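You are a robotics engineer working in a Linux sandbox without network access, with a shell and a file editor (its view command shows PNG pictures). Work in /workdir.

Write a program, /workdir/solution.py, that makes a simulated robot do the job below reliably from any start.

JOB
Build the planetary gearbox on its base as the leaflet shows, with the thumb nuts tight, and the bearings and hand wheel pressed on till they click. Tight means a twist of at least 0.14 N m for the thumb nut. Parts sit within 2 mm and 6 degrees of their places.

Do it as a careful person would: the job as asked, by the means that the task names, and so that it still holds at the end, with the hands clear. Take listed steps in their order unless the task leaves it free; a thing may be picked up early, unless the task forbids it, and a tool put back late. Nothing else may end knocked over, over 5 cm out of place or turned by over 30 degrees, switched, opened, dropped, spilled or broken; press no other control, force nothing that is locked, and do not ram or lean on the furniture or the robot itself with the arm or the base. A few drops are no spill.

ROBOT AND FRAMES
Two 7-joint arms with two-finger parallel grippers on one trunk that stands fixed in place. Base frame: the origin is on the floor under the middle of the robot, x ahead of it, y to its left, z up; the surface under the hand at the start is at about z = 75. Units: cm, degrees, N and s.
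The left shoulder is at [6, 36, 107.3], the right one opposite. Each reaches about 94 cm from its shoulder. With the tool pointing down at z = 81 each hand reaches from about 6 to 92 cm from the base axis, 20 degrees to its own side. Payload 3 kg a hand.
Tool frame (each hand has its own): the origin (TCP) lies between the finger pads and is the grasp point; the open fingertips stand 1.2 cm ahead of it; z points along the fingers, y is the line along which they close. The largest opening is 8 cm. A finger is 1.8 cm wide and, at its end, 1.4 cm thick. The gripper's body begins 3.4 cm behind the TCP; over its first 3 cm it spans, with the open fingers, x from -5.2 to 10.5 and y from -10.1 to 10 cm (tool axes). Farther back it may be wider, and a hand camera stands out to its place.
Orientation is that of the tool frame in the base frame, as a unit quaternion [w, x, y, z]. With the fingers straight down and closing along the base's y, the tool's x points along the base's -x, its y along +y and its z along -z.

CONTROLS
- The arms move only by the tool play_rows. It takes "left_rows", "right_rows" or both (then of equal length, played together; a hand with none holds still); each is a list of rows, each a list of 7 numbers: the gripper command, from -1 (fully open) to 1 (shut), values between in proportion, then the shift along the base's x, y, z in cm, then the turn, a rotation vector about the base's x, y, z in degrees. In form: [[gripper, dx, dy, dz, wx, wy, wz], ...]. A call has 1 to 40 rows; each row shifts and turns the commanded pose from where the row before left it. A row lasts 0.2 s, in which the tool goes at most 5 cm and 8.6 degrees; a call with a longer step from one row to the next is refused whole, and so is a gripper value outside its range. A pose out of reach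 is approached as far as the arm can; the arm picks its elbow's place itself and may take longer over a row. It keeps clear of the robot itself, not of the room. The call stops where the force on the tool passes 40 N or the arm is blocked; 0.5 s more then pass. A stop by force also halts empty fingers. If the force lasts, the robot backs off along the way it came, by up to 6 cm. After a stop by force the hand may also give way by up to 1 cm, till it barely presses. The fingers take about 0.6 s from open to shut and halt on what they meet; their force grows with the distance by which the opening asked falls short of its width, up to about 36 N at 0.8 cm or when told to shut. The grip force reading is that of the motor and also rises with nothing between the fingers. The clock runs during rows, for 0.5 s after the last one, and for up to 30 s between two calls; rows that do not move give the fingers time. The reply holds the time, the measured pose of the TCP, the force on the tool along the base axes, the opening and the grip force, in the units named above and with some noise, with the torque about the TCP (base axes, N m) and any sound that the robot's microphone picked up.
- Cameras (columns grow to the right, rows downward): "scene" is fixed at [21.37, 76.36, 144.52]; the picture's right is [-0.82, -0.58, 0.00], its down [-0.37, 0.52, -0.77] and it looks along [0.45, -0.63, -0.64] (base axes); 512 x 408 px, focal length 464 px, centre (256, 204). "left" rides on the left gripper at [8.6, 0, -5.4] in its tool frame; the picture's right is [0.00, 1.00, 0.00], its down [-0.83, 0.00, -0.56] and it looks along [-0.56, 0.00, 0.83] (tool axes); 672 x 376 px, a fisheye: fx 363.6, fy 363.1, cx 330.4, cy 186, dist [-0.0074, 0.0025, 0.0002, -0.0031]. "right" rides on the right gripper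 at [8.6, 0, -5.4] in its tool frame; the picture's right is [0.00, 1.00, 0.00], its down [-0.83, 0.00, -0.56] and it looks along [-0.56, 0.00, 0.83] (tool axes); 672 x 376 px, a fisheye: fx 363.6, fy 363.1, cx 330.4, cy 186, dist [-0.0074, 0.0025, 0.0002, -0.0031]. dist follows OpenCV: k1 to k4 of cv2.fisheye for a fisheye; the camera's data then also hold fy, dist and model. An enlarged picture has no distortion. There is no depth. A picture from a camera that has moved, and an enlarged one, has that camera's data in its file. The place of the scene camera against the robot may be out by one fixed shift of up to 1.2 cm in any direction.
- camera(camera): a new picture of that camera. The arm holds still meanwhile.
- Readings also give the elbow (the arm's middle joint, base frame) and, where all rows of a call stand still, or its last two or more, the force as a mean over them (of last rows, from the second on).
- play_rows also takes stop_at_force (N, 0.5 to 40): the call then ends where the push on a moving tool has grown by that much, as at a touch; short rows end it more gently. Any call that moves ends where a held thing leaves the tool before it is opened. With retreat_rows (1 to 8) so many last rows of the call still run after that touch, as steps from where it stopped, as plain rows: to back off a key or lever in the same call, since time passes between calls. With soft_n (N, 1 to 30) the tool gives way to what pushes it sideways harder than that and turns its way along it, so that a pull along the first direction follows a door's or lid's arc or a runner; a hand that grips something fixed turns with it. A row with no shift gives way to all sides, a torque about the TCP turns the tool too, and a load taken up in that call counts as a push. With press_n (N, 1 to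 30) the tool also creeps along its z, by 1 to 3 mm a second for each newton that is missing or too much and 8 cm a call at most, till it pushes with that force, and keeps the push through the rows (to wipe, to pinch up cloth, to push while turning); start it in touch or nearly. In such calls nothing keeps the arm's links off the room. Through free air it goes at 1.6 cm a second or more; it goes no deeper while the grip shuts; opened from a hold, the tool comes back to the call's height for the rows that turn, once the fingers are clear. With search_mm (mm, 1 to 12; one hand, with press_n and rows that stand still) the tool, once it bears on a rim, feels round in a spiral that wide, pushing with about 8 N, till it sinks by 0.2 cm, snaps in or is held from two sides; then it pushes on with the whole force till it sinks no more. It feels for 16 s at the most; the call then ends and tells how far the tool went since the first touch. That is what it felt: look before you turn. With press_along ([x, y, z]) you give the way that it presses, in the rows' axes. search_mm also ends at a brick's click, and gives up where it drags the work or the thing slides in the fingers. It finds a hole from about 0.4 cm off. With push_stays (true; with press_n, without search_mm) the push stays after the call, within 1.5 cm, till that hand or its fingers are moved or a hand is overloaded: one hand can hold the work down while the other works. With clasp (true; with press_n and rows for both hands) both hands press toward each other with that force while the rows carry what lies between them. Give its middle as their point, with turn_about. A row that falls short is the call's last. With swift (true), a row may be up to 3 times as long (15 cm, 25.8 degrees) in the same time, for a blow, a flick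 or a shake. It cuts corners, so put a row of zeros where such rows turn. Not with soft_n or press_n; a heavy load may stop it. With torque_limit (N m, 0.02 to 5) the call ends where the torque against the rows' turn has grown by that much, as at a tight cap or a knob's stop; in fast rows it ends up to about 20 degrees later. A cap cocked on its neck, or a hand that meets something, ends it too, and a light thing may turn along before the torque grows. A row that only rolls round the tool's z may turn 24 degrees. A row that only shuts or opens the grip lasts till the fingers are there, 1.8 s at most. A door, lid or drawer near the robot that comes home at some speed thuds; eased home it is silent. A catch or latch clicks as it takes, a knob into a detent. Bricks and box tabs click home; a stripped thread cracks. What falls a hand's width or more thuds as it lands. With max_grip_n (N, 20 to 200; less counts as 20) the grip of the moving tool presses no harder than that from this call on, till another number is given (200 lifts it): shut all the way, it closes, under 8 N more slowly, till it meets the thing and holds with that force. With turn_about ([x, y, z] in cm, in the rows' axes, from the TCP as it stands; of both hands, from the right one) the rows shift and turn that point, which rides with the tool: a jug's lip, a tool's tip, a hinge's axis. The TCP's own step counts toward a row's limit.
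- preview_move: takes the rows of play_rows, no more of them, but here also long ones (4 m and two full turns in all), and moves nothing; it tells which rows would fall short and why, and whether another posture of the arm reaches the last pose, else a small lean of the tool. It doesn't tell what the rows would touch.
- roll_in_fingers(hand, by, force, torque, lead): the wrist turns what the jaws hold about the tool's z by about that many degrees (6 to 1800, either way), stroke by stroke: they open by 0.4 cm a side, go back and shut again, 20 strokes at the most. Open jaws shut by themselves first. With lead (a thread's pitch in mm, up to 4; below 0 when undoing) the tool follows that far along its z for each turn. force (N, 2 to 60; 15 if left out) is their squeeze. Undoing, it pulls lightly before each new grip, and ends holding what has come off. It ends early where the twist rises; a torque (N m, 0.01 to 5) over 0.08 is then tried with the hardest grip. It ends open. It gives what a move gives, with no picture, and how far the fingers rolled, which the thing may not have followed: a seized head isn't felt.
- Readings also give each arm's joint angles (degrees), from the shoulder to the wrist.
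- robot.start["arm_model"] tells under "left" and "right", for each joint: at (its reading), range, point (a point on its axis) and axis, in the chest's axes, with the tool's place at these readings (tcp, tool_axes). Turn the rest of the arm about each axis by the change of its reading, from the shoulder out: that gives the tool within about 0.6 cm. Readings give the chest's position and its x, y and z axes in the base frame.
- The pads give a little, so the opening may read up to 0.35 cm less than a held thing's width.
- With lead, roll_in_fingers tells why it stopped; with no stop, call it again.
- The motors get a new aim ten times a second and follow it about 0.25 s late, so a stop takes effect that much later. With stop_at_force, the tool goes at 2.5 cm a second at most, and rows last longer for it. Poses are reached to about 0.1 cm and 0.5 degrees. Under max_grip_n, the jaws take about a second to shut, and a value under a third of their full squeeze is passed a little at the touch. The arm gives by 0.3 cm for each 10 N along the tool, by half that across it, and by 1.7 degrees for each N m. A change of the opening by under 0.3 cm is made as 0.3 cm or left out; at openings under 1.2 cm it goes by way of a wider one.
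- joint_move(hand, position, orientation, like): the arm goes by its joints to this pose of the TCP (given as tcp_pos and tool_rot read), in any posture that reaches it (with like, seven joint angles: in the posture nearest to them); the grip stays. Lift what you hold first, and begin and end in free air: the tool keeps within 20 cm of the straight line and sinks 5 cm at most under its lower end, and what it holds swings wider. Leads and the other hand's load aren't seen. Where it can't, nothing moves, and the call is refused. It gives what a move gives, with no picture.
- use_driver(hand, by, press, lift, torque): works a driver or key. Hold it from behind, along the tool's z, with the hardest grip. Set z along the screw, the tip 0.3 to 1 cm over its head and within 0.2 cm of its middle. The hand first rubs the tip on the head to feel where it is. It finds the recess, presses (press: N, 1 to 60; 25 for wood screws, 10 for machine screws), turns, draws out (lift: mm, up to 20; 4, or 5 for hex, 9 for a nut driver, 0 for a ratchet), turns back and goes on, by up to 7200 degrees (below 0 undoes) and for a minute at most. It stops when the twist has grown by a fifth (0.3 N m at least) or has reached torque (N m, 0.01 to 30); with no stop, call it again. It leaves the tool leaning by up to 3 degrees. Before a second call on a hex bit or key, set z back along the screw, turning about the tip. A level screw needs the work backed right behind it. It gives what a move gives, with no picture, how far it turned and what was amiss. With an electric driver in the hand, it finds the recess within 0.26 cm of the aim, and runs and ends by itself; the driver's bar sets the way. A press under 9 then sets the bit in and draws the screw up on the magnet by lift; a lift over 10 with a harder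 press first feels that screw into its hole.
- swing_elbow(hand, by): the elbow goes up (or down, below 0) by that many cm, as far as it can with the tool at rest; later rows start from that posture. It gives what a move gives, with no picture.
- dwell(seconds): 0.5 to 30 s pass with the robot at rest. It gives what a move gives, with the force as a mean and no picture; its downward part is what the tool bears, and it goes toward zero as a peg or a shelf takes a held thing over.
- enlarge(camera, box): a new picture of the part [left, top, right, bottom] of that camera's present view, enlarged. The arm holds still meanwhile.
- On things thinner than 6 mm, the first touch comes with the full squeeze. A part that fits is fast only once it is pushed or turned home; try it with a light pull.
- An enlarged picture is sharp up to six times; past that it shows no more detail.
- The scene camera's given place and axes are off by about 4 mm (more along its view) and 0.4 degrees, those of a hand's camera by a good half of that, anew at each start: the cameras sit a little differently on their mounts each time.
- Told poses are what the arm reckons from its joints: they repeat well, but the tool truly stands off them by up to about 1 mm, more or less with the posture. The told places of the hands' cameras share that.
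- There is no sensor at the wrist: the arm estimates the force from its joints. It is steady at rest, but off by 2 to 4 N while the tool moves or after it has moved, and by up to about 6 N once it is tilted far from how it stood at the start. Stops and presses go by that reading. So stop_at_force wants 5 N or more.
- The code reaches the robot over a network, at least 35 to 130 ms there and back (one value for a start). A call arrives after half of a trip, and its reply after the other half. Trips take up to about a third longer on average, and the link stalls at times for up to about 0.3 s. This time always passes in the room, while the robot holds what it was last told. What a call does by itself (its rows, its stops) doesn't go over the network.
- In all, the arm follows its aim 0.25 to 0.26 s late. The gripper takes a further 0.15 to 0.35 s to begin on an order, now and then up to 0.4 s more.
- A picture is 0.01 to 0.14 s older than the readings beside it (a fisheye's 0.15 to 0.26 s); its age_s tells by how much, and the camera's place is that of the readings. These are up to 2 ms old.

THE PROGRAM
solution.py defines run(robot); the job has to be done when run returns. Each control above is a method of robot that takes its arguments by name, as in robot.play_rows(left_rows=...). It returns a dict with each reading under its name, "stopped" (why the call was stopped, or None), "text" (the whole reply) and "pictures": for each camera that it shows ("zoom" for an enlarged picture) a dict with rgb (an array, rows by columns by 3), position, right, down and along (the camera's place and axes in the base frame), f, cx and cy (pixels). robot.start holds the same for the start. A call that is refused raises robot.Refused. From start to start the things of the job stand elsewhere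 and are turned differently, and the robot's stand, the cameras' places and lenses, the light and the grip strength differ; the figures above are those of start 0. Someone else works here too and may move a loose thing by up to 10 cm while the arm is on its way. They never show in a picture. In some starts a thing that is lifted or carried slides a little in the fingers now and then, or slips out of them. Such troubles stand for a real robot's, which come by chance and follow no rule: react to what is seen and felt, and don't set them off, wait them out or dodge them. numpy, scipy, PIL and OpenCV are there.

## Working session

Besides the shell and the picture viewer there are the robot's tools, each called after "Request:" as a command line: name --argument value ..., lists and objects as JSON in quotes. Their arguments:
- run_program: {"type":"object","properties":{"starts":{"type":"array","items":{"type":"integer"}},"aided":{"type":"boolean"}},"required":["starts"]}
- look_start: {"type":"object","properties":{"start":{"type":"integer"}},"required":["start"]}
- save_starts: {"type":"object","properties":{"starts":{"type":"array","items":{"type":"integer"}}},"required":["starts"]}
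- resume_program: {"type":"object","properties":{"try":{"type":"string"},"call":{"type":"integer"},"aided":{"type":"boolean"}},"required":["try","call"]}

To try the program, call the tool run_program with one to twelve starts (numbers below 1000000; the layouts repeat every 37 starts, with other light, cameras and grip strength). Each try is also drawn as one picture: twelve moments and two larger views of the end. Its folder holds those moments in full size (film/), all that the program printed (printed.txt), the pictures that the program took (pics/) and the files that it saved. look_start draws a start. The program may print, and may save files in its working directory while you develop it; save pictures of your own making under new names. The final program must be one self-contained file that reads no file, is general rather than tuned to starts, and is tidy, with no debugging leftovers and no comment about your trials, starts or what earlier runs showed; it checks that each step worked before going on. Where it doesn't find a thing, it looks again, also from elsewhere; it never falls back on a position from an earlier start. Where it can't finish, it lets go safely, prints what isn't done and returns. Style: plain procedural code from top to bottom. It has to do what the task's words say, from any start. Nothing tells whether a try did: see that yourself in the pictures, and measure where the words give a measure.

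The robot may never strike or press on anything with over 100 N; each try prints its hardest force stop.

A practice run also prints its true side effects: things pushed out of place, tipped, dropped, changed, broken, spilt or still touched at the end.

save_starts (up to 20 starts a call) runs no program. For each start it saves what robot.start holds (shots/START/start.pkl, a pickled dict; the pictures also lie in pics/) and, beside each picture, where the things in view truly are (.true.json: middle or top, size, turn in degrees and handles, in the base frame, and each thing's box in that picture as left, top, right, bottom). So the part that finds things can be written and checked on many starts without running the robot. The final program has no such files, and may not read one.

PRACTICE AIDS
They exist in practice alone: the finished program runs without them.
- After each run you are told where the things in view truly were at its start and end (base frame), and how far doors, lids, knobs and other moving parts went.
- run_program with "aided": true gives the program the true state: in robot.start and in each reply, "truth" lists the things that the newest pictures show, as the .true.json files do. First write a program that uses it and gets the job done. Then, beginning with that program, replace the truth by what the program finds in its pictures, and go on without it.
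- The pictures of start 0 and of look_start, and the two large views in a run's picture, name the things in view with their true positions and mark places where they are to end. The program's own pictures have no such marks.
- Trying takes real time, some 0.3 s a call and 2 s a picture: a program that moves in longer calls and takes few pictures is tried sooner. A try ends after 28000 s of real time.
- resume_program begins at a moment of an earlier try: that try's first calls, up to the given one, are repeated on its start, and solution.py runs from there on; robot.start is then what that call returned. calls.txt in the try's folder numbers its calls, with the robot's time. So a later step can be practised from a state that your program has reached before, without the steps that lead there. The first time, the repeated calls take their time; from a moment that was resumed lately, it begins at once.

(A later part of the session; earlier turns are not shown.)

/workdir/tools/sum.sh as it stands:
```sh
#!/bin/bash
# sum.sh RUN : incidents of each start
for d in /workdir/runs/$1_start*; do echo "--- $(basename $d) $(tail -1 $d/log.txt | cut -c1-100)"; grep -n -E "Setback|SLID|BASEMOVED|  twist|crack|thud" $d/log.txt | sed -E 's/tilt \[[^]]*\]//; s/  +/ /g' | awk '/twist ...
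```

Request:
run_program --starts '[0,4,6,9,10,13,14,15,16,17,18,19]'

```text
start 0: the program ran to its end; ended at 2236 s after 1494 calls; force stops 0; side effects: none; picture: runs/026_start0/film.png
truly, at the start (base frame, cm): gearbox base middle [81.6, 14.0, 79.4], turned -20.0 degrees; output carrier middle [74.4, 32.2, 76.9], turned -97.0 degrees; upper carrier middle [74.4, -2.4, 76.4], turned 73.0 degrees; planet gear middle [65.3, 39.2, 76.0], turned -97.0 degrees; planet gear middle [64.8, 34.8, 76.0], turned -80.0 degrees; planet gear middle [64.3, 30.3, 76.0], turned -63.0 degrees; ring gear middle [75.4, 42.6, 76.0], turned -97.0 degrees; planet gear middle [66.0, 2.0, 76.0], turned -90.0 degrees; planet gear middle [66.0, -2.5, 76.0], turned -73.0 degrees; planet gear middle [66.0, -7.0, 76.0], turned -56.0 degrees; ring gear middle [75.7, -11.5, 76.0], turned -90.0 degrees; sun gear middle [65.8, 43.7, 76.5], turned -97.0 degrees; input gear middle [66.0, -11.5, 77.5], turned -90.0 degrees; spacer ring middle [76.6, 53.1, 76.0], turned -97.0 degrees; gearbox cover middle [75.7, -22.0, 75.9], turned -90.0 degrees; large bearing middle [66.4, 48.2, 75.8], turned -97.0 degrees
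truly, at the end (base frame, cm): gearbox base middle [78.4, 16.0, 79.4], turned -37.0 degrees; output carrier middle [78.4, 16.0, 78.0], turned -152.0 degrees; upper carrier middle [78.4, 15.9, 80.6], turned 91.0 degrees; planet gear middle [76.8, 16.0, 78.9], turned -74.0 degrees; planet gear middle [79.2, 17.3, 78.9], turned -38.0 degrees; planet gear middle [79.2, 14.5, 78.9], turned -75.0 degrees; ring gear middle [78.7, 15.3, 79.0], turned -157.0 degrees; planet gear middle [76.8, 15.9, 81.2], turned -41.0 degrees; planet gear middle [79.2, 14.5, 81.2], turned -82.0 degrees; planet gear middle [79.2, 17.4, 81.2], turned 40.0 degrees; ring gear middle [78.7, 15.4, 81.3], turned -157.0 degrees; sun gear middle [78.4, 15.9, 79.4], turned -89.0 degrees; input gear middle [78.4, 16.0, 82.7], turned -79.0 degrees; spacer ring middle [78.7, 15.4, 80.1], turned -157.0 degrees; gearbox cover middle [78.7, 15.4, 82.4], turned -157.0 degrees; large bearing middle [78.4, 16.0, 76.9], turned -94.0 degrees
Setback: the bearing slipped out of the fingers
Setback: the bearing does not sit at its place
The gearbox is built.

start 4: the program ran to its end; ended at 2035 s after 1295 calls; force stops 0; side effects: none; picture: runs/026_start4/film.png
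truly, at the start (base frame, cm): gearbox base middle [78.5, -2.0, 79.4], turned -92.0 degrees; output carrier middle [80.1, 14.0, 76.9], turned -96.0 degrees; upper carrier middle [81.8, -15.5, 76.4], turned -173.0 degrees; planet gear middle [71.0, 21.0, 76.0], turned -96.0 degrees; planet gear middle [70.5, 16.5, 76.0], turned -79.0 degrees; planet gear middle [70.1, 12.1, 76.0], turned -62.0 degrees; ring gear middle [81.1, 24.5, 76.0], turned -96.0 degrees; planet gear middle [71.0, -13.0, 76.0], turned -90.0 degrees; planet gear middle [88.3, -34.8, 75.6], turned -20.0 degrees; planet gear middle [76.8, -17.3, 76.0], turned -7.0 degrees; ring gear middle [78.0, -25.0, 76.0], turned 77.0 degrees; sun gear middle [71.5, 25.5, 76.5], turned -96.0 degrees; input gear middle [74.7, -46.7, 77.1], turned 14.0 degrees; spacer ring middle [82.2, 34.9, 76.0], turned -96.0 degrees; gearbox cover middle [80.7, -37.0, 75.9], turned -90.0 degrees; large bearing middle [72.0, 30.0, 75.8], turned -96.0 degrees
truly, at the end (base frame, cm): gearbox base middle [73.7, -2.4, 79.4], turned -104.0 degrees; output carrier middle [73.7, -2.4, 78.0], turned -98.0 degrees; upper carrier middle [73.7, -2.4, 80.6], turned -112.0 degrees; planet gear middle [72.4, -3.4, 81.2], turned -35.0 degrees; planet gear middle [73.4, -0.9, 81.2], turned -160.0 degrees; planet gear middle [72.7, -3.7, 78.9], turned 132.0 degrees; ring gear middle [74.3, -2.6, 81.3], turned -104.0 degrees; planet gear middle [75.2, -2.7, 78.9], turned -144.0 degrees; ring gear middle [73.2, -2.9, 79.0], turned 136.0 degrees; sun gear middle [73.7, -2.5, 79.4], turned -110.0 degrees; input gear middle [73.7, -2.4, 82.7], turned 72.0 degrees; spacer ring middle [74.3, -2.6, 80.1], turned -104.0 degrees; gearbox cover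 middle [74.3, -2.6, 82.4], turned -104.0 degrees; large bearing middle [73.6, -2.4, 82.8], turned -170.0 degrees; large bearing middle [73.7, -2.4, 76.9], turned -5.0 degrees; hand wheel middle [73.6, -2.4, 84.4], turned 16.0 degrees
The gearbox is built.

start 6: the program ran to its end; ended at 2144 s after 1398 calls; force stops 0; side effects: none; picture: runs/026_start6/film.png
truly, at the start (base frame, cm): gearbox base middle [80.5, 5.0, 79.4], turned 1.0 degrees; output carrier middle [86.2, 19.5, 76.9], turned -91.0 degrees; upper carrier middle [85.8, -11.0, 76.4], turned -90.0 degrees; planet gear middle [76.5, 25.6, 76.0], turned -91.0 degrees; planet gear middle [76.4, 21.1, 76.0], turned -74.0 degrees; planet gear middle [76.4, 16.6, 76.0], turned -57.0 degrees; ring gear middle [86.2, 30.0, 76.0], turned -91.0 degrees; planet gear middle [76.0, -8.0, 76.0], turned -90.0 degrees; planet gear middle [79.6, -24.3, 76.0], turned -26.0 degrees; planet gear middle [78.7, -19.6, 76.0], turned 7.0 degrees; ring gear middle [85.7, -21.5, 76.0], turned -90.0 degrees; sun gear middle [76.6, 30.1, 76.5], turned -91.0 degrees; input gear middle [81.7, -40.1, 77.1], turned -32.0 degrees; spacer ring middle [86.4, 40.5, 76.0], turned -91.0 degrees; gearbox cover middle [85.7, -32.0, 75.9], turned -90.0 degrees; large bearing middle [76.7, 34.6, 75.8], turned -91.0 degrees
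truly, at the end (base frame, cm): gearbox base middle [75.1, 4.4, 79.4], turned -14.0 degrees; output carrier middle [75.1, 4.4, 78.0], turned -127.0 degrees; upper carrier middle [75.1, 4.4, 80.6], turned -138.0 degrees; planet gear middle [73.6, 3.8, 78.9], turned -57.0 degrees; planet gear middle [76.4, 3.4, 78.9], turned -100.0 degrees; planet gear middle [75.3, 6.0, 78.9], turned 102.0 degrees; ring gear middle [75.3, 5.0, 79.0], turned -15.0 degrees; planet gear middle [76.2, 3.2, 81.2], turned -77.0 degrees; planet gear middle [73.6, 4.1, 81.2], turned -35.0 degrees; planet gear middle [75.6, 6.0, 81.2], turned 84.0 degrees; ring gear middle [75.6, 3.9, 81.3], turned -134.0 degrees; sun gear middle [75.1, 4.4, 79.4], turned -137.0 degrees; input gear middle [75.2, 4.4, 82.7], turned -21.0 degrees; spacer ring middle [75.6, 3.9, 80.1], turned -134.0 degrees; gearbox cover middle [75.6, 3.9, 82.4], turned -135.0 degrees; large bearing middle [75.1, 4.4, 76.9], turned -115.0 degrees
The gearbox is built.

start 9: the program ran to its end; ended at 2160 s after 1409 calls; force stops 0; side effects: none; picture: runs/026_start9/film.png
truly, at the start (base frame, cm): gearbox base middle [74.3, 0.0, 79.4], turned 83.0 degrees; output carrier middle [70.2, 15.9, 76.9], turned -96.0 degrees; upper carrier middle [70.8, -16.0, 76.4], turned -90.0 degrees; planet gear middle [61.1, 22.9, 76.0], turned -96.0 degrees; planet gear middle [60.7, 18.4, 76.0], turned -79.0 degrees; planet gear middle [60.2, 13.9, 76.0], turned -62.0 degrees; ring gear middle [71.2, 26.3, 76.0], turned -96.0 degrees; planet gear middle [61.0, -13.0, 76.0], turned -90.0 degrees; planet gear middle [63.9, -20.5, 76.0], turned -39.0 degrees; planet gear middle [71.1, -45.9, 75.6], turned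 79.0 degrees; ring gear middle [70.7, -26.5, 76.0], turned -90.0 degrees; sun gear middle [61.6, 27.3, 76.5], turned -96.0 degrees; input gear middle [63.0, -26.5, 77.5], turned -120.0 degrees; spacer ring middle [72.3, 36.8, 76.0], turned -96.0 degrees; gearbox cover middle [70.7, -37.0, 75.9], turned -90.0 degrees; large bearing middle [62.1, 31.8, 75.8], turned -96.0 degrees
truly, at the end (base frame, cm): gearbox base middle [72.1, -0.5, 79.4], turned 84.0 degrees; output carrier middle [72.1, -0.5, 78.0], turned -148.0 degrees; upper carrier middle [72.1, -0.4, 80.6], turned -67.0 degrees; planet gear middle [72.9, 0.9, 78.9], turned -39.0 degrees; planet gear middle [70.8, 0.5, 81.2], turned -82.0 degrees; planet gear middle [71.9, -2.0, 81.2], turned -41.0 degrees; ring gear middle [72.4, -1.0, 81.3], turned -156.0 degrees; planet gear middle [73.0, -1.8, 78.9], turned -38.0 degrees; planet gear middle [70.5, -0.5, 78.9], turned -82.0 degrees; planet gear middle [73.6, 0.2, 81.2], turned -159.0 degrees; ring gear middle [72.4, -1.0, 79.0], turned -156.0 degrees; sun gear middle [72.1, -0.5, 79.4], turned -157.0 degrees; input gear middle [72.1, -0.4, 82.7], turned -117.0 degrees; spacer ring middle [72.4, -1.1, 80.1], turned -156.0 degrees; gearbox cover middle [72.5, 0.1, 82.4], turned -36.0 degrees; large bearing middle [72.1, -0.4, 82.8], turned -162.0 degrees
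Setback: the cover is not where it was
The gearbox is built.

start 10: the program ran to its end; ended at 2399 s after 1597 calls; force stops 3, the hardest at 54 N; side effects: none; picture: runs/026_start10/film.png
truly, at the start (base frame, cm): gearbox base middle [80.0, 11.4, 79.4], turned 11.0 degrees; output carrier middle [86.1, 26.1, 76.9], turned -94.0 degrees; upper carrier middle [87.5, -5.8, 76.4], turned -114.0 degrees; planet gear middle [76.7, 32.8, 76.0], turned -94.0 degrees; planet gear middle [76.4, 28.3, 76.0], turned -77.0 degrees; planet gear middle [76.1, 23.8, 76.0], turned -60.0 degrees; ring gear middle [86.7, 36.6, 76.0], turned -94.0 degrees; planet gear middle [76.0, -3.0, 76.0], turned -90.0 degrees; planet gear middle [76.0, -7.5, 76.0], turned -73.0 degrees; planet gear middle [76.0, -12.0, 76.0], turned -56.0 degrees; ring gear middle [85.7, -16.5, 76.0], turned -90.0 degrees; sun gear middle [77.0, 37.2, 76.5], turned -94.0 degrees; input gear middle [79.4, -16.6, 77.5], turned -125.0 degrees; spacer ring middle [87.4, 47.1, 76.0], turned -94.0 degrees; gearbox cover middle [86.1, -28.4, 75.9], turned -1.0 degrees; large bearing middle [77.3, 41.7, 75.8], turned -94.0 degrees
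truly, at the end (base frame, cm): gearbox base middle [77.8, 12.1, 79.4], turned -12.0 degrees; output carrier middle [77.8, 12.0, 78.0], turned -128.0 degrees; planet gear middle [79.0, 11.0, 78.9], turned -128.0 degrees; planet gear middle [78.0, 13.6, 78.9], turned -170.0 degrees; planet gear middle [76.3, 11.4, 78.9], turned -50.0 degrees; ring gear middle [78.3, 11.6, 79.0], turned -133.0 degrees; planet gear middle [76.4, 11.3, 81.2], turned 23.0 degrees; planet gear middle [79.1, 11.1, 81.2], turned -61.0 degrees; planet gear middle [77.9, 13.6, 81.2], turned -58.0 degrees; ring gear middle [78.3, 11.6, 81.3], turned -132.0 degrees; sun gear middle [77.8, 12.0, 79.4], turned -150.0 degrees; input gear middle [77.8, 12.0, 82.7], turned 151.0 degrees; spacer ring middle [78.3, 11.6, 80.1], turned -132.0 degrees; gearbox cover middle [78.0, 12.7, 82.4], turned -13.0 degrees; large bearing middle [77.8, 12.1, 76.9], turned -117.0 degrees; large bearing middle [77.8, 12.0, 82.8], turned -177.0 degrees
Setback: the planet is not where it was
The gearbox is built.

start 13: the program ran to its end; ended at 2013 s after 1403 calls; force stops 0; side effects: none; picture: runs/026_start13/film.png
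truly, at the start (base frame, cm): gearbox base middle [76.9, 10.6, 79.4], turned -23.0 degrees; output carrier middle [78.1, 26.5, 76.9], turned -91.0 degrees; upper carrier middle [78.7, -5.6, 76.4], turned -135.0 degrees; planet gear middle [68.4, 32.6, 76.0], turned -91.0 degrees; planet gear middle [68.4, 28.1, 76.0], turned -74.0 degrees; planet gear middle [68.3, 23.6, 76.0], turned -57.0 degrees; ring gear middle [78.1, 37.0, 76.0], turned -91.0 degrees; planet gear middle [71.0, -3.0, 76.0], turned -90.0 degrees; planet gear middle [71.0, -7.5, 76.0], turned -73.0 degrees; planet gear middle [71.0, -12.0, 76.0], turned -56.0 degrees; ring gear middle [80.7, -16.5, 76.0], turned -90.0 degrees; sun gear middle [68.5, 37.1, 76.5], turned -91.0 degrees; input gear middle [71.3, -36.4, 77.1], turned 124.0 degrees; spacer ring middle [78.3, 47.5, 76.0], turned -91.0 degrees; gearbox cover middle [80.7, -27.0, 75.9], turned -90.0 degrees; large bearing middle [68.5, 41.6, 75.8], turned -91.0 degrees
truly, at the end (base frame, cm): gearbox base middle [76.9, 10.8, 79.4], turned -25.0 degrees; output carrier middle [76.9, 10.8, 78.0], turned -21.0 degrees; upper carrier middle [77.0, 10.8, 80.6], turned -169.0 degrees; planet gear middle [77.9, 9.5, 78.9], turned -146.0 degrees; planet gear middle [77.5, 12.3, 78.9], turned 18.0 degrees; planet gear middle [75.4, 10.6, 78.9], turned 14.0 degrees; ring gear middle [77.3, 10.3, 79.0], turned -145.0 degrees; planet gear middle [77.3, 9.1, 81.2], turned -89.0 degrees; planet gear middle [78.2, 11.8, 81.2], turned -9.0 degrees; planet gear middle [75.5, 11.3, 81.2], turned -6.0 degrees; ring gear middle [77.2, 11.4, 81.3], turned -26.0 degrees; sun gear middle [77.0, 10.7, 79.4], turned -77.0 degrees; input gear middle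 [76.9, 10.8, 82.7], turned 127.0 degrees; spacer ring middle [77.3, 10.3, 80.1], turned -145.0 degrees; gearbox cover middle [77.2, 11.4, 82.4], turned -26.0 degrees; large bearing middle [76.9, 10.8, 76.9], turned -126.0 degrees
The gearbox is built.

start 14: the program ran to its end; ended at 1991 s after 1396 calls; force stops 0; side effects: none; picture: runs/026_start14/film.png
truly, at the start (base frame, cm): gearbox base middle [75.4, 15.3, 79.4], turned 84.0 degrees; output carrier middle [77.3, 31.4, 76.9], turned -87.0 degrees; upper carrier middle [76.0, -3.2, 76.4], turned 66.0 degrees; planet gear middle [67.2, 36.8, 76.0], turned -87.0 degrees; planet gear middle [67.4, 32.3, 76.0], turned -70.0 degrees; planet gear middle [67.7, 27.8, 76.0], turned -53.0 degrees; ring gear middle [76.6, 41.8, 76.0], turned -87.0 degrees; planet gear middle [66.0, 2.0, 76.0], turned -90.0 degrees; planet gear middle [67.5, -3.2, 76.0], turned 1.0 degrees; planet gear middle [66.0, -7.0, 76.0], turned -56.0 degrees; ring gear middle [75.7, -11.5, 76.0], turned -90.0 degrees; sun gear middle [66.9, 41.3, 76.5], turned -87.0 degrees; input gear middle [69.2, -15.4, 77.5], turned -117.0 degrees; spacer ring middle [76.0, 52.3, 76.0], turned -87.0 degrees; gearbox cover middle [75.7, -22.0, 75.9], turned -90.0 degrees; large bearing middle [66.7, 45.8, 75.8], turned -87.0 degrees
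truly, at the end (base frame, cm): gearbox base middle [75.2, 15.2, 79.4], turned 81.0 degrees; output carrier middle [75.2, 15.2, 78.0], turned -34.0 degrees; upper carrier middle [75.2, 15.2, 80.6], turned 81.0 degrees; planet gear middle [75.9, 13.7, 78.9], turned -158.0 degrees; planet gear middle [76.1, 16.5, 78.9], turned 5.0 degrees; planet gear middle [73.6, 15.3, 78.9], turned 2.0 degrees; ring gear middle [75.4, 14.6, 79.0], turned -159.0 degrees; planet gear middle [73.7, 15.4, 81.2], turned -28.0 degrees; planet gear middle [75.8, 13.7, 81.2], turned 51.0 degrees; planet gear middle [76.3, 16.4, 81.2], turned 55.0 degrees; ring gear middle [75.6, 15.7, 81.3], turned -39.0 degrees; sun gear middle [75.2, 15.2, 79.4], turned -95.0 degrees; input gear middle [75.2, 15.2, 82.7], turned -153.0 degrees; spacer ring middle [75.4, 14.6, 80.1], turned -159.0 degrees; gearbox cover middle [75.6, 15.7, 82.4], turned -39.0 degrees; large bearing middle [75.2, 15.2, 76.9], turned -136.0 degrees
The gearbox is built.

start 15: the program ran to its end; ended at 1991 s after 1324 calls; force stops 0; side effects: none; picture: runs/026_start15/film.png
truly, at the start (base frame, cm): gearbox base middle [77.5, 21.0, 79.4], turned -86.0 degrees; output carrier middle [75.3, 35.8, 76.9], turned -89.0 degrees; upper carrier middle [77.3, 3.1, 76.4], turned -111.0 degrees; planet gear middle [65.4, 41.7, 76.0], turned -89.0 degrees; planet gear middle [65.5, 37.2, 76.0], turned -72.0 degrees; planet gear middle [65.5, 32.7, 76.0], turned -55.0 degrees; ring gear middle [75.0, 46.3, 76.0], turned -89.0 degrees; planet gear middle [66.2, 7.1, 76.0], turned -89.0 degrees; planet gear middle [66.3, 2.6, 76.0], turned -72.0 degrees; planet gear middle [67.9, -1.5, 76.0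], turned 130.0 degrees; ring gear middle [76.1, -6.2, 76.0], turned -89.0 degrees; sun gear middle [65.4, 46.2, 76.5], turned -89.0 degrees; input gear middle [66.8, -26.1, 77.1], turned -90.0 degrees; spacer ring middle [75.0, 56.8, 76.0], turned -89.0 degrees; gearbox cover middle [76.3, -16.7, 75.9], turned -89.0 degrees; large bearing middle [65.3, 50.7, 75.8], turned -89.0 degrees
truly, at the end (base frame, cm): gearbox base middle [77.5, 21.0, 79.4], turned -87.0 degrees; output carrier middle [77.4, 21.0, 78.0], turned 155.0 degrees; upper carrier middle [77.4, 21.0, 80.6], turned 21.0 degrees; planet gear middle [79.0, 21.1, 78.9], turned -77.0 degrees; planet gear middle [76.5, 22.3, 78.9], turned -120.0 degrees; planet gear middle [76.7, 19.5, 78.9], turned 82.0 degrees; ring gear middle [77.1, 20.4, 79.0], turned 153.0 degrees; planet gear middle [76.9, 22.5, 81.2], turned -15.0 degrees; planet gear middle [76.4, 19.7, 81.2], turned 69.0 degrees; planet gear middle [79.0, 20.7, 81.2], turned -174.0 degrees; ring gear middle [78.1, 21.0, 81.3], turned -87.0 degrees; sun gear middle [77.4, 21.0, 79.4], turned -155.0 degrees; input gear middle [77.4, 20.9, 82.7], turned -86.0 degrees; spacer ring middle [78.1, 21.0, 80.1], turned -87.0 degrees; gearbox cover middle [78.1, 21.0, 82.4], turned -87.0 degrees; large bearing middle [77.5, 21.0, 76.9], turned 173.0 degrees
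Setback: the ring gear is not where it was
The gearbox is built.

start 16: the program ran to its end; ended at 2323 s after 1561 calls; force stops 0; side effects: none; picture: runs/026_start16/film.png
truly, at the start (base frame, cm): gearbox base middle [80.3, 10.6, 79.4], turned -10.0 degrees; output carrier middle [84.3, 28.6, 76.9], turned -89.0 degrees; upper carrier middle [85.8, -6.0, 76.4], turned -90.0 degrees; planet gear middle [74.4, 34.4, 76.0], turned -89.0 degrees; planet gear middle [74.5, 29.9, 76.0], turned -72.0 degrees; planet gear middle [74.6, 25.4, 76.0], turned -55.0 degrees; ring gear middle [84.0, 39.1, 76.0], turned -89.0 degrees; planet gear middle [76.0, -3.0, 76.0], turned -90.0 degrees; planet gear middle [76.0, -16.8, 76.0], turned 47.0 degrees; planet gear middle [80.0, -8.3, 76.0], turned -5.0 degrees; ring gear middle [85.7, -16.5, 76.0], turned -90.0 degrees; sun gear middle [74.3, 38.9, 76.5], turned -89.0 degrees; input gear middle [93.0, -29.8, 77.1], turned -140.0 degrees; spacer ring middle [83.8, 49.6, 76.0], turned -89.0 degrees; gearbox cover middle [85.7, -27.0, 75.9], turned -90.0 degrees; large bearing middle [74.3, 43.4, 75.8], turned -89.0 degrees
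truly, at the end (base frame, cm): gearbox base middle [75.9, 10.3, 79.4], turned -30.0 degrees; output carrier middle [75.9, 10.3, 78.0], turned -25.0 degrees; upper carrier middle [75.9, 10.3, 80.6], turned -170.0 degrees; planet gear middle [76.8, 8.9, 78.9], turned -148.0 degrees; planet gear middle [76.6, 11.8, 78.9], turned 14.0 degrees; planet gear middle [74.3, 10.2, 78.9], turned 12.0 degrees; ring gear middle [76.2, 9.7, 79.0], turned -150.0 degrees; planet gear middle [76.2, 8.7, 81.2], turned -62.0 degrees; planet gear middle [74.4, 10.9, 81.2], turned 64.0 degrees; planet gear middle [77.1, 11.3, 81.2], turned 101.0 degrees; ring gear middle [76.2, 10.8, 81.3], turned -30.0 degrees; sun gear middle [75.9, 10.3, 79.4], turned -166.0 degrees; input gear middle [75.9, 10.3, 82.7], turned 176.0 degrees; spacer ring middle [76.2, 9.7, 80.1], turned -150.0 degrees; gearbox cover middle [76.2, 10.8, 82.4], turned -31.0 degrees; large bearing middle [75.9, 10.3, 76.9], turned -129.0 degrees
Setback: the base is not where it was
The gearbox is built.

start 17: the program ran to its end; ended at 1843 s after 1251 calls; force stops 0; side effects: none; picture: runs/026_start17/film.png
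truly, at the start (base frame, cm): gearbox base middle [74.8, 5.1, 79.4], turned -148.0 degrees; output carrier middle [71.1, 22.4, 76.9], turned -91.0 degrees; upper carrier middle [70.8, -11.0, 76.4], turned -90.0 degrees; planet gear middle [61.4, 28.5, 76.0], turned -91.0 degrees; planet gear middle [61.4, 24.0, 76.0], turned -74.0 degrees; planet gear middle [61.3, 19.5, 76.0], turned -57.0 degrees; ring gear middle [71.2, 32.9, 76.0], turned -91.0 degrees; planet gear middle [61.0, -8.0, 76.0], turned -90.0 degrees; planet gear middle [61.0, -12.5, 76.0], turned -73.0 degrees; planet gear middle [63.4, -19.4, 76.0], turned -33.0 degrees; ring gear middle [70.7, -21.5, 76.0], turned -90.0 degrees; sun gear middle [61.5, 33.0, 76.5], turned -91.0 degrees; input gear middle [65.6, -12.6, 77.5], turned 178.0 degrees; spacer ring middle [71.3, 43.4, 76.0], turned -91.0 degrees; gearbox cover middle [70.7, -32.0, 75.9], turned -90.0 degrees; large bearing middle [61.6, 37.5, 75.8], turned -91.0 degrees
truly, at the end (base frame, cm): gearbox base middle [74.7, 4.9, 79.4], turned -150.0 degrees; output carrier middle [74.7, 4.9, 78.0], turned -22.0 degrees; upper carrier middle [74.7, 4.9, 80.6], turned -153.0 degrees; planet gear middle [75.7, 3.6, 78.9], turned -153.0 degrees; planet gear middle [75.3, 6.4, 78.9], turned 5.0 degrees; planet gear middle [73.1, 4.6, 78.9], turned -30.0 degrees; ring gear middle [75.0, 5.4, 79.0], turned -30.0 degrees; planet gear middle [75.4, 3.4, 81.2], turned -93.0 degrees; planet gear middle [75.6, 6.2, 81.2], turned -135.0 degrees; planet gear middle [73.1, 5.0, 81.2], turned 27.0 degrees; ring gear middle [75.0, 5.4, 81.3], turned -30.0 degrees; sun gear middle [74.6, 4.9, 79.4], turned -153.0 degrees; input gear middle [74.7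, 4.9, 82.7], turned 167.0 degrees; spacer ring middle [75.1, 4.3, 80.1], turned -150.0 degrees; gearbox cover middle [75.0, 5.4, 82.4], turned -30.0 degrees; large bearing middle [74.7, 4.9, 76.9], turned -130.0 degrees
Setback: the planet is not where it was
The gearbox is built.

start 18: the program ran to its end; ended at 2262 s after 1479 calls; force stops 1, the hardest at 40 N; side effects: none; picture: runs/026_start18/film.png
truly, at the start (base frame, cm): gearbox base middle [80.1, 10.1, 79.4], turned -173.0 degrees; output carrier middle [79.2, 26.1, 76.9], turned -98.0 degrees; upper carrier middle [83.9, -8.0, 76.4], turned 1.0 degrees; planet gear middle [70.3, 33.4, 76.0], turned -98.0 degrees; planet gear middle [69.7, 29.0, 76.0], turned -81.0 degrees; planet gear middle [69.0, 24.5, 76.0], turned -64.0 degrees; ring gear middle [80.6, 36.5, 76.0], turned -98.0 degrees; planet gear middle [71.0, -3.0, 76.0], turned -90.0 degrees; planet gear middle [76.5, -7.5, 76.0], turned -44.0 degrees; planet gear middle [73.9, -29.1, 76.0], turned 87.0 degrees; ring gear middle [80.7, -16.5, 76.0], turned -90.0 degrees; sun gear middle [71.0, 37.9, 76.5], turned -98.0 degrees; input gear middle [73.8, -25.2, 77.5], turned 5.0 degrees; spacer ring middle [82.1, 46.9, 76.0], turned -98.0 degrees; gearbox cover middle [80.7, -27.0, 75.9], turned -90.0 degrees; large bearing middle [71.7, 42.4, 75.8], turned -98.0 degrees
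truly, at the end (base frame, cm): gearbox base middle [76.7, 10.6, 79.4], turned -168.0 degrees; output carrier middle [76.7, 10.6, 78.0], turned -164.0 degrees; upper carrier middle [76.7, 10.5, 80.6], turned 157.0 degrees; planet gear middle [75.1, 10.9, 78.9], turned -87.0 degrees; planet gear middle [77.1, 9.0, 78.9], turned -162.0 degrees; planet gear middle [77.8, 11.7, 78.9], turned 40.0 degrees; ring gear middle [76.8, 9.9, 79.0], turned -168.0 degrees; planet gear middle [76.0, 9.0, 81.2], turned -88.0 degrees; planet gear middle [78.3, 10.7, 81.2], turned 35.0 degrees; planet gear middle [75.7, 11.8, 81.2], turned 115.0 degrees; ring gear middle [77.2, 11.0, 81.3], turned -49.0 degrees; sun gear middle [76.7, 10.5, 79.4], turned -110.0 degrees; input gear middle [76.7, 10.5, 82.7], turned -23.0 degrees; spacer ring middle [76.8, 9.9, 80.1], turned -168.0 degrees; gearbox cover middle [77.2, 11.0, 82.4], turned -49.0 degrees; large bearing middle [76.7, 10.6, 76.9], turned -147.0 degrees
Setback: the sun gear is not where it was
The gearbox is built.

start 19: the program ran to its end; ended at 2171 s after 1515 calls; force stops 0; side effects: none; picture: runs/026_start19/film.png
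truly, at the start (base frame, cm): gearbox base middle [76.9, 13.9, 79.4], turned -77.0 degrees; output carrier middle [81.4, 29.5, 76.9], turned -91.0 degrees; upper carrier middle [77.4, -1.7, 76.4], turned -81.0 degrees; planet gear middle [71.7, 35.6, 76.0], turned -91.0 degrees; planet gear middle [71.6, 31.1, 76.0], turned -74.0 degrees; planet gear middle [71.6, 26.6, 76.0], turned -57.0 degrees; ring gear middle [81.4, 40.0, 76.0], turned -91.0 degrees; planet gear middle [71.0, 2.0, 76.0], turned -90.0 degrees; planet gear middle [88.1, -16.4, 75.6], turned -5.0 degrees; planet gear middle [82.3, -18.5, 76.0], turned 14.0 degrees; ring gear middle [80.7, -11.5, 76.0], turned -90.0 degrees; sun gear middle [71.7, 40.1, 76.5], turned -91.0 degrees; input gear middle [71.0, -11.5, 77.5], turned -90.0 degrees; spacer ring middle [81.5, 50.5, 76.0], turned -91.0 degrees; gearbox cover middle [74.5, -23.0, 75.9], turned -8.0 degrees; large bearing middle [71.8, 44.7, 75.8], turned -91.0 degrees
truly, at the end (base frame, cm): gearbox base middle [76.7, 14.7, 79.4], turned -92.0 degrees; output carrier middle [76.7, 14.7, 78.0], turned 149.0 degrees; upper carrier middle [76.7, 14.8, 80.6], turned -123.0 degrees; planet gear middle [75.9, 16.1, 78.9], turned -121.0 degrees; planet gear middle [75.8, 13.3, 78.9], turned -161.0 degrees; planet gear middle [78.3, 14.7, 78.9], turned 36.0 degrees; ring gear middle [76.3, 14.1, 79.0], turned 148.0 degrees; planet gear middle [78.0, 13.9, 81.2], turned 22.0 degrees; planet gear middle [75.2, 14.1, 81.2], turned 102.0 degrees; planet gear middle [76.8, 16.4, 81.2], turned 59.0 degrees; ring gear middle [77.4, 14.7, 81.3], turned -92.0 degrees; sun gear middle [76.7, 14.8, 79.4], turned -122.0 degrees; input gear middle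 [76.7, 14.7, 82.7], turned -169.0 degrees; spacer ring middle [77.4, 14.7, 80.1], turned -93.0 degrees; gearbox cover middle [77.3, 14.7, 82.4], turned -93.0 degrees; large bearing middle [76.7, 14.7, 76.9], turned 167.0 degrees
Setback: the cover slipped out of the fingers
Setback: the cover does not sit at its place
The gearbox is built.
```

```bash
cd /workdir; tools/sum.sh 026
```

```text
--- 026_start0 The gearbox is built.
13: base base [78.21 15.35 74.98] yaw 60.5 s 0.87 [-0. -0.68 -0. ] dbg_0068 BASEMOVED
23: [102] >> stopped in row 7 (left hand): the held thing left the tool; the commanded pose is now the measured one | heard: thud
25:Setback: the bearing slipped out of the fingers
35:Setback: the bearing does not sit at its place
106: held planet [78.82 16.54 79.95] yaw 51.3 s 0.87 moved [ 0.27 -0.02 0.1 ] [ 0.6 -0.6 0.4] w 1.73 dbg_0297 SLID
285: held cover [65.44 19.27 76.78] yaw -19.7 s 0.84 moved [0.08 0.05 0.28] [-0.6 -0.2 0.2] w 5.81 dbg_0753 SLID
425: base base [78.49 16. 75.03] yaw 53.3 s 0.85 [0.23 0.84 0.01] dbg_1412 BASEMOVED
   twists 0.05 -0.03 0.27 0.21 0.20 0.16 0.04 0.20 0.06 0.22 0.29
--- 026_start10 The gearbox is built.
13: base base [77.47 11.63 75.04] yaw 96.2 s 0.83 [ 0.34 -0.24 0.04] dbg_0068 BASEMOVED
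93:Setback: the planet is not where it was
180: base base [77.73 12.07 75.02] yaw 94.8 s 0.75 [0.3 0.24 0.02] dbg_0489 BASEMOVED
425: base base [78.39 12.19 75. ] yaw 85.0 s 0.80 [ 0.61 0.53 -0.02] dbg_1341 BASEMOVED
457: base base [77.84 11.99 75.03] yaw 77.6 s 0.87 [-0.53 -0.23 -0.01] dbg_1509 BASEMOVED
   twists 0.17 0.14 0.08 0.30 0.26 0.01 0.14 0.32 0.19 0.30 0.27
--- 026_start13 The gearbox is built.
   twists 0.10 0.20 0.22 0.28 0.31 0.04 0.47 0.34
--- 026_start14 The gearbox is built.
272: held cover [75.38 15.23 81.88] yaw 53.8 s 0.79 moved [-0. 0.05 0.63] [0.3 0.1 0.3] w 5.8 dbg_0722 SLID
   twists 0.02 0.19 0.22 0.33 0.17 0.07 0.23 0.30
--- 026_start15 The gearbox is built.
219:Setback: the ring gear is not where it was
   twists 0.33 0.28 0.15 0.18 0.21 0.32 0.22
--- 026_start16 The gearbox is built.
13: base base [76.8 10.31 74.99] yaw 71.3 s 0.89 [ 0.11 -0.36 -0.03] dbg_0068 BASEMOVED
420:Setback: the base is not where it was
   twists 0.22 0.28 0.20 0.31 0.28 0.23 0.27 0.24
--- 026_start17 The gearbox is built.
88:Setback: the planet is not where it was
   twists 0.30 0.28 0.31 0.19 0.31 0.19
--- 026_start18 The gearbox is built.
13: base base [76.75 10.74 75.01] yaw -75.3 s 0.82 [0.18 0.54 0.01] dbg_0068 BASEMOVED
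124:Setback: the sun gear is not where it was
   twists 0.29 0.33 0.28 0.32 0.29 0.30
--- 026_start19 The gearbox is built.
274:Setback: the cover slipped out of the fingers
287:Setback: the cover does not sit at its place
442: base base [76.68 14.67 74.99] yaw -2.3 s 0.79 [-0.04 1.03 0.01] dbg_1427 BASEMOVED
   twists 0.02 0.18 0.26 -0.02 0.37 0.22 0.28 0.14 0.19 0.15 0.19 0.17
--- 026_start4 The gearbox is built.
13: base base [73.7 -2.45 75. ] yaw -14.1 s 0.82 [ 0.7 -0.52 -0.01] dbg_0066 BASEMOVED
   twists 0.14 0.15 0.24 0.29 0.26 0.27 0.24
--- 026_start6 The gearbox is built.
13: base base [75.09 4.3 75.01] yaw 77.2 s 0.91 [ 0.56 -0.71 -0.04] dbg_0068 BASEMOVED
   twists 0.20 0.24 0.04 -0.05 0.28 0.17 0.33 0.24
--- 026_start9 The gearbox is built.
14: base base [74.27 0.18 75.05] yaw 173.3 s 0.81 [-0.27 0.43 0.05] dbg_0072 BASEMOVED
50: held output carrier [72.08 -0.41 85.29] yaw 91.8 s 0.91 moved [ 0.01 -0.03 0.3 ] [ 1.9 -0.3 2.7] w 4.34 dbg_0175 SLID
253:Setback: the cover is not where it was
266: held cover [72.17 -0.37 85.19] yaw 175.1 s 0.90 moved [-0.11 0. 0.7 ] [ 0.3 -0.1 0.2] w 5.82 dbg_0729 SLID
382: base base [72.07 -0.28 74.97] yaw 175.7 s 0.79 [-0.27 0.25 -0. ] dbg_1219 BASEMOVED
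   twists 0.30 0.12 0.27 0.14 0.16 0.31 0.19 0.25 0.30 0.08 0.29 0.16
```

```bash
cd /workdir && ls && wc -l src/* && ls runs | tail -30
```

```text
__pycache__
pics
runs
shots
solution.py
src
start0
tmp
tools
  116 src/a_shapes.py
  222 src/b_vision.py
  155 src/c_detect.py
  211 src/d_arm.py
  155 src/e_plan.py
  119 src/f_survey.py
  188 src/g_handle.py
  396 src/h_build.py
 1562 total
015_start6
016_start6
017_start6
018_start6
019_start6
020_start6
021_start6
022_start6
023_start1
023_start11
023_start12
023_start2
023_start3
023_start5
023_start7
023_start8
024_start6
025_start6
026_start0
026_start10
026_start13
026_start14
026_start15
026_start16
026_start17
026_start18
026_start19
026_start4
026_start6
026_start9
```

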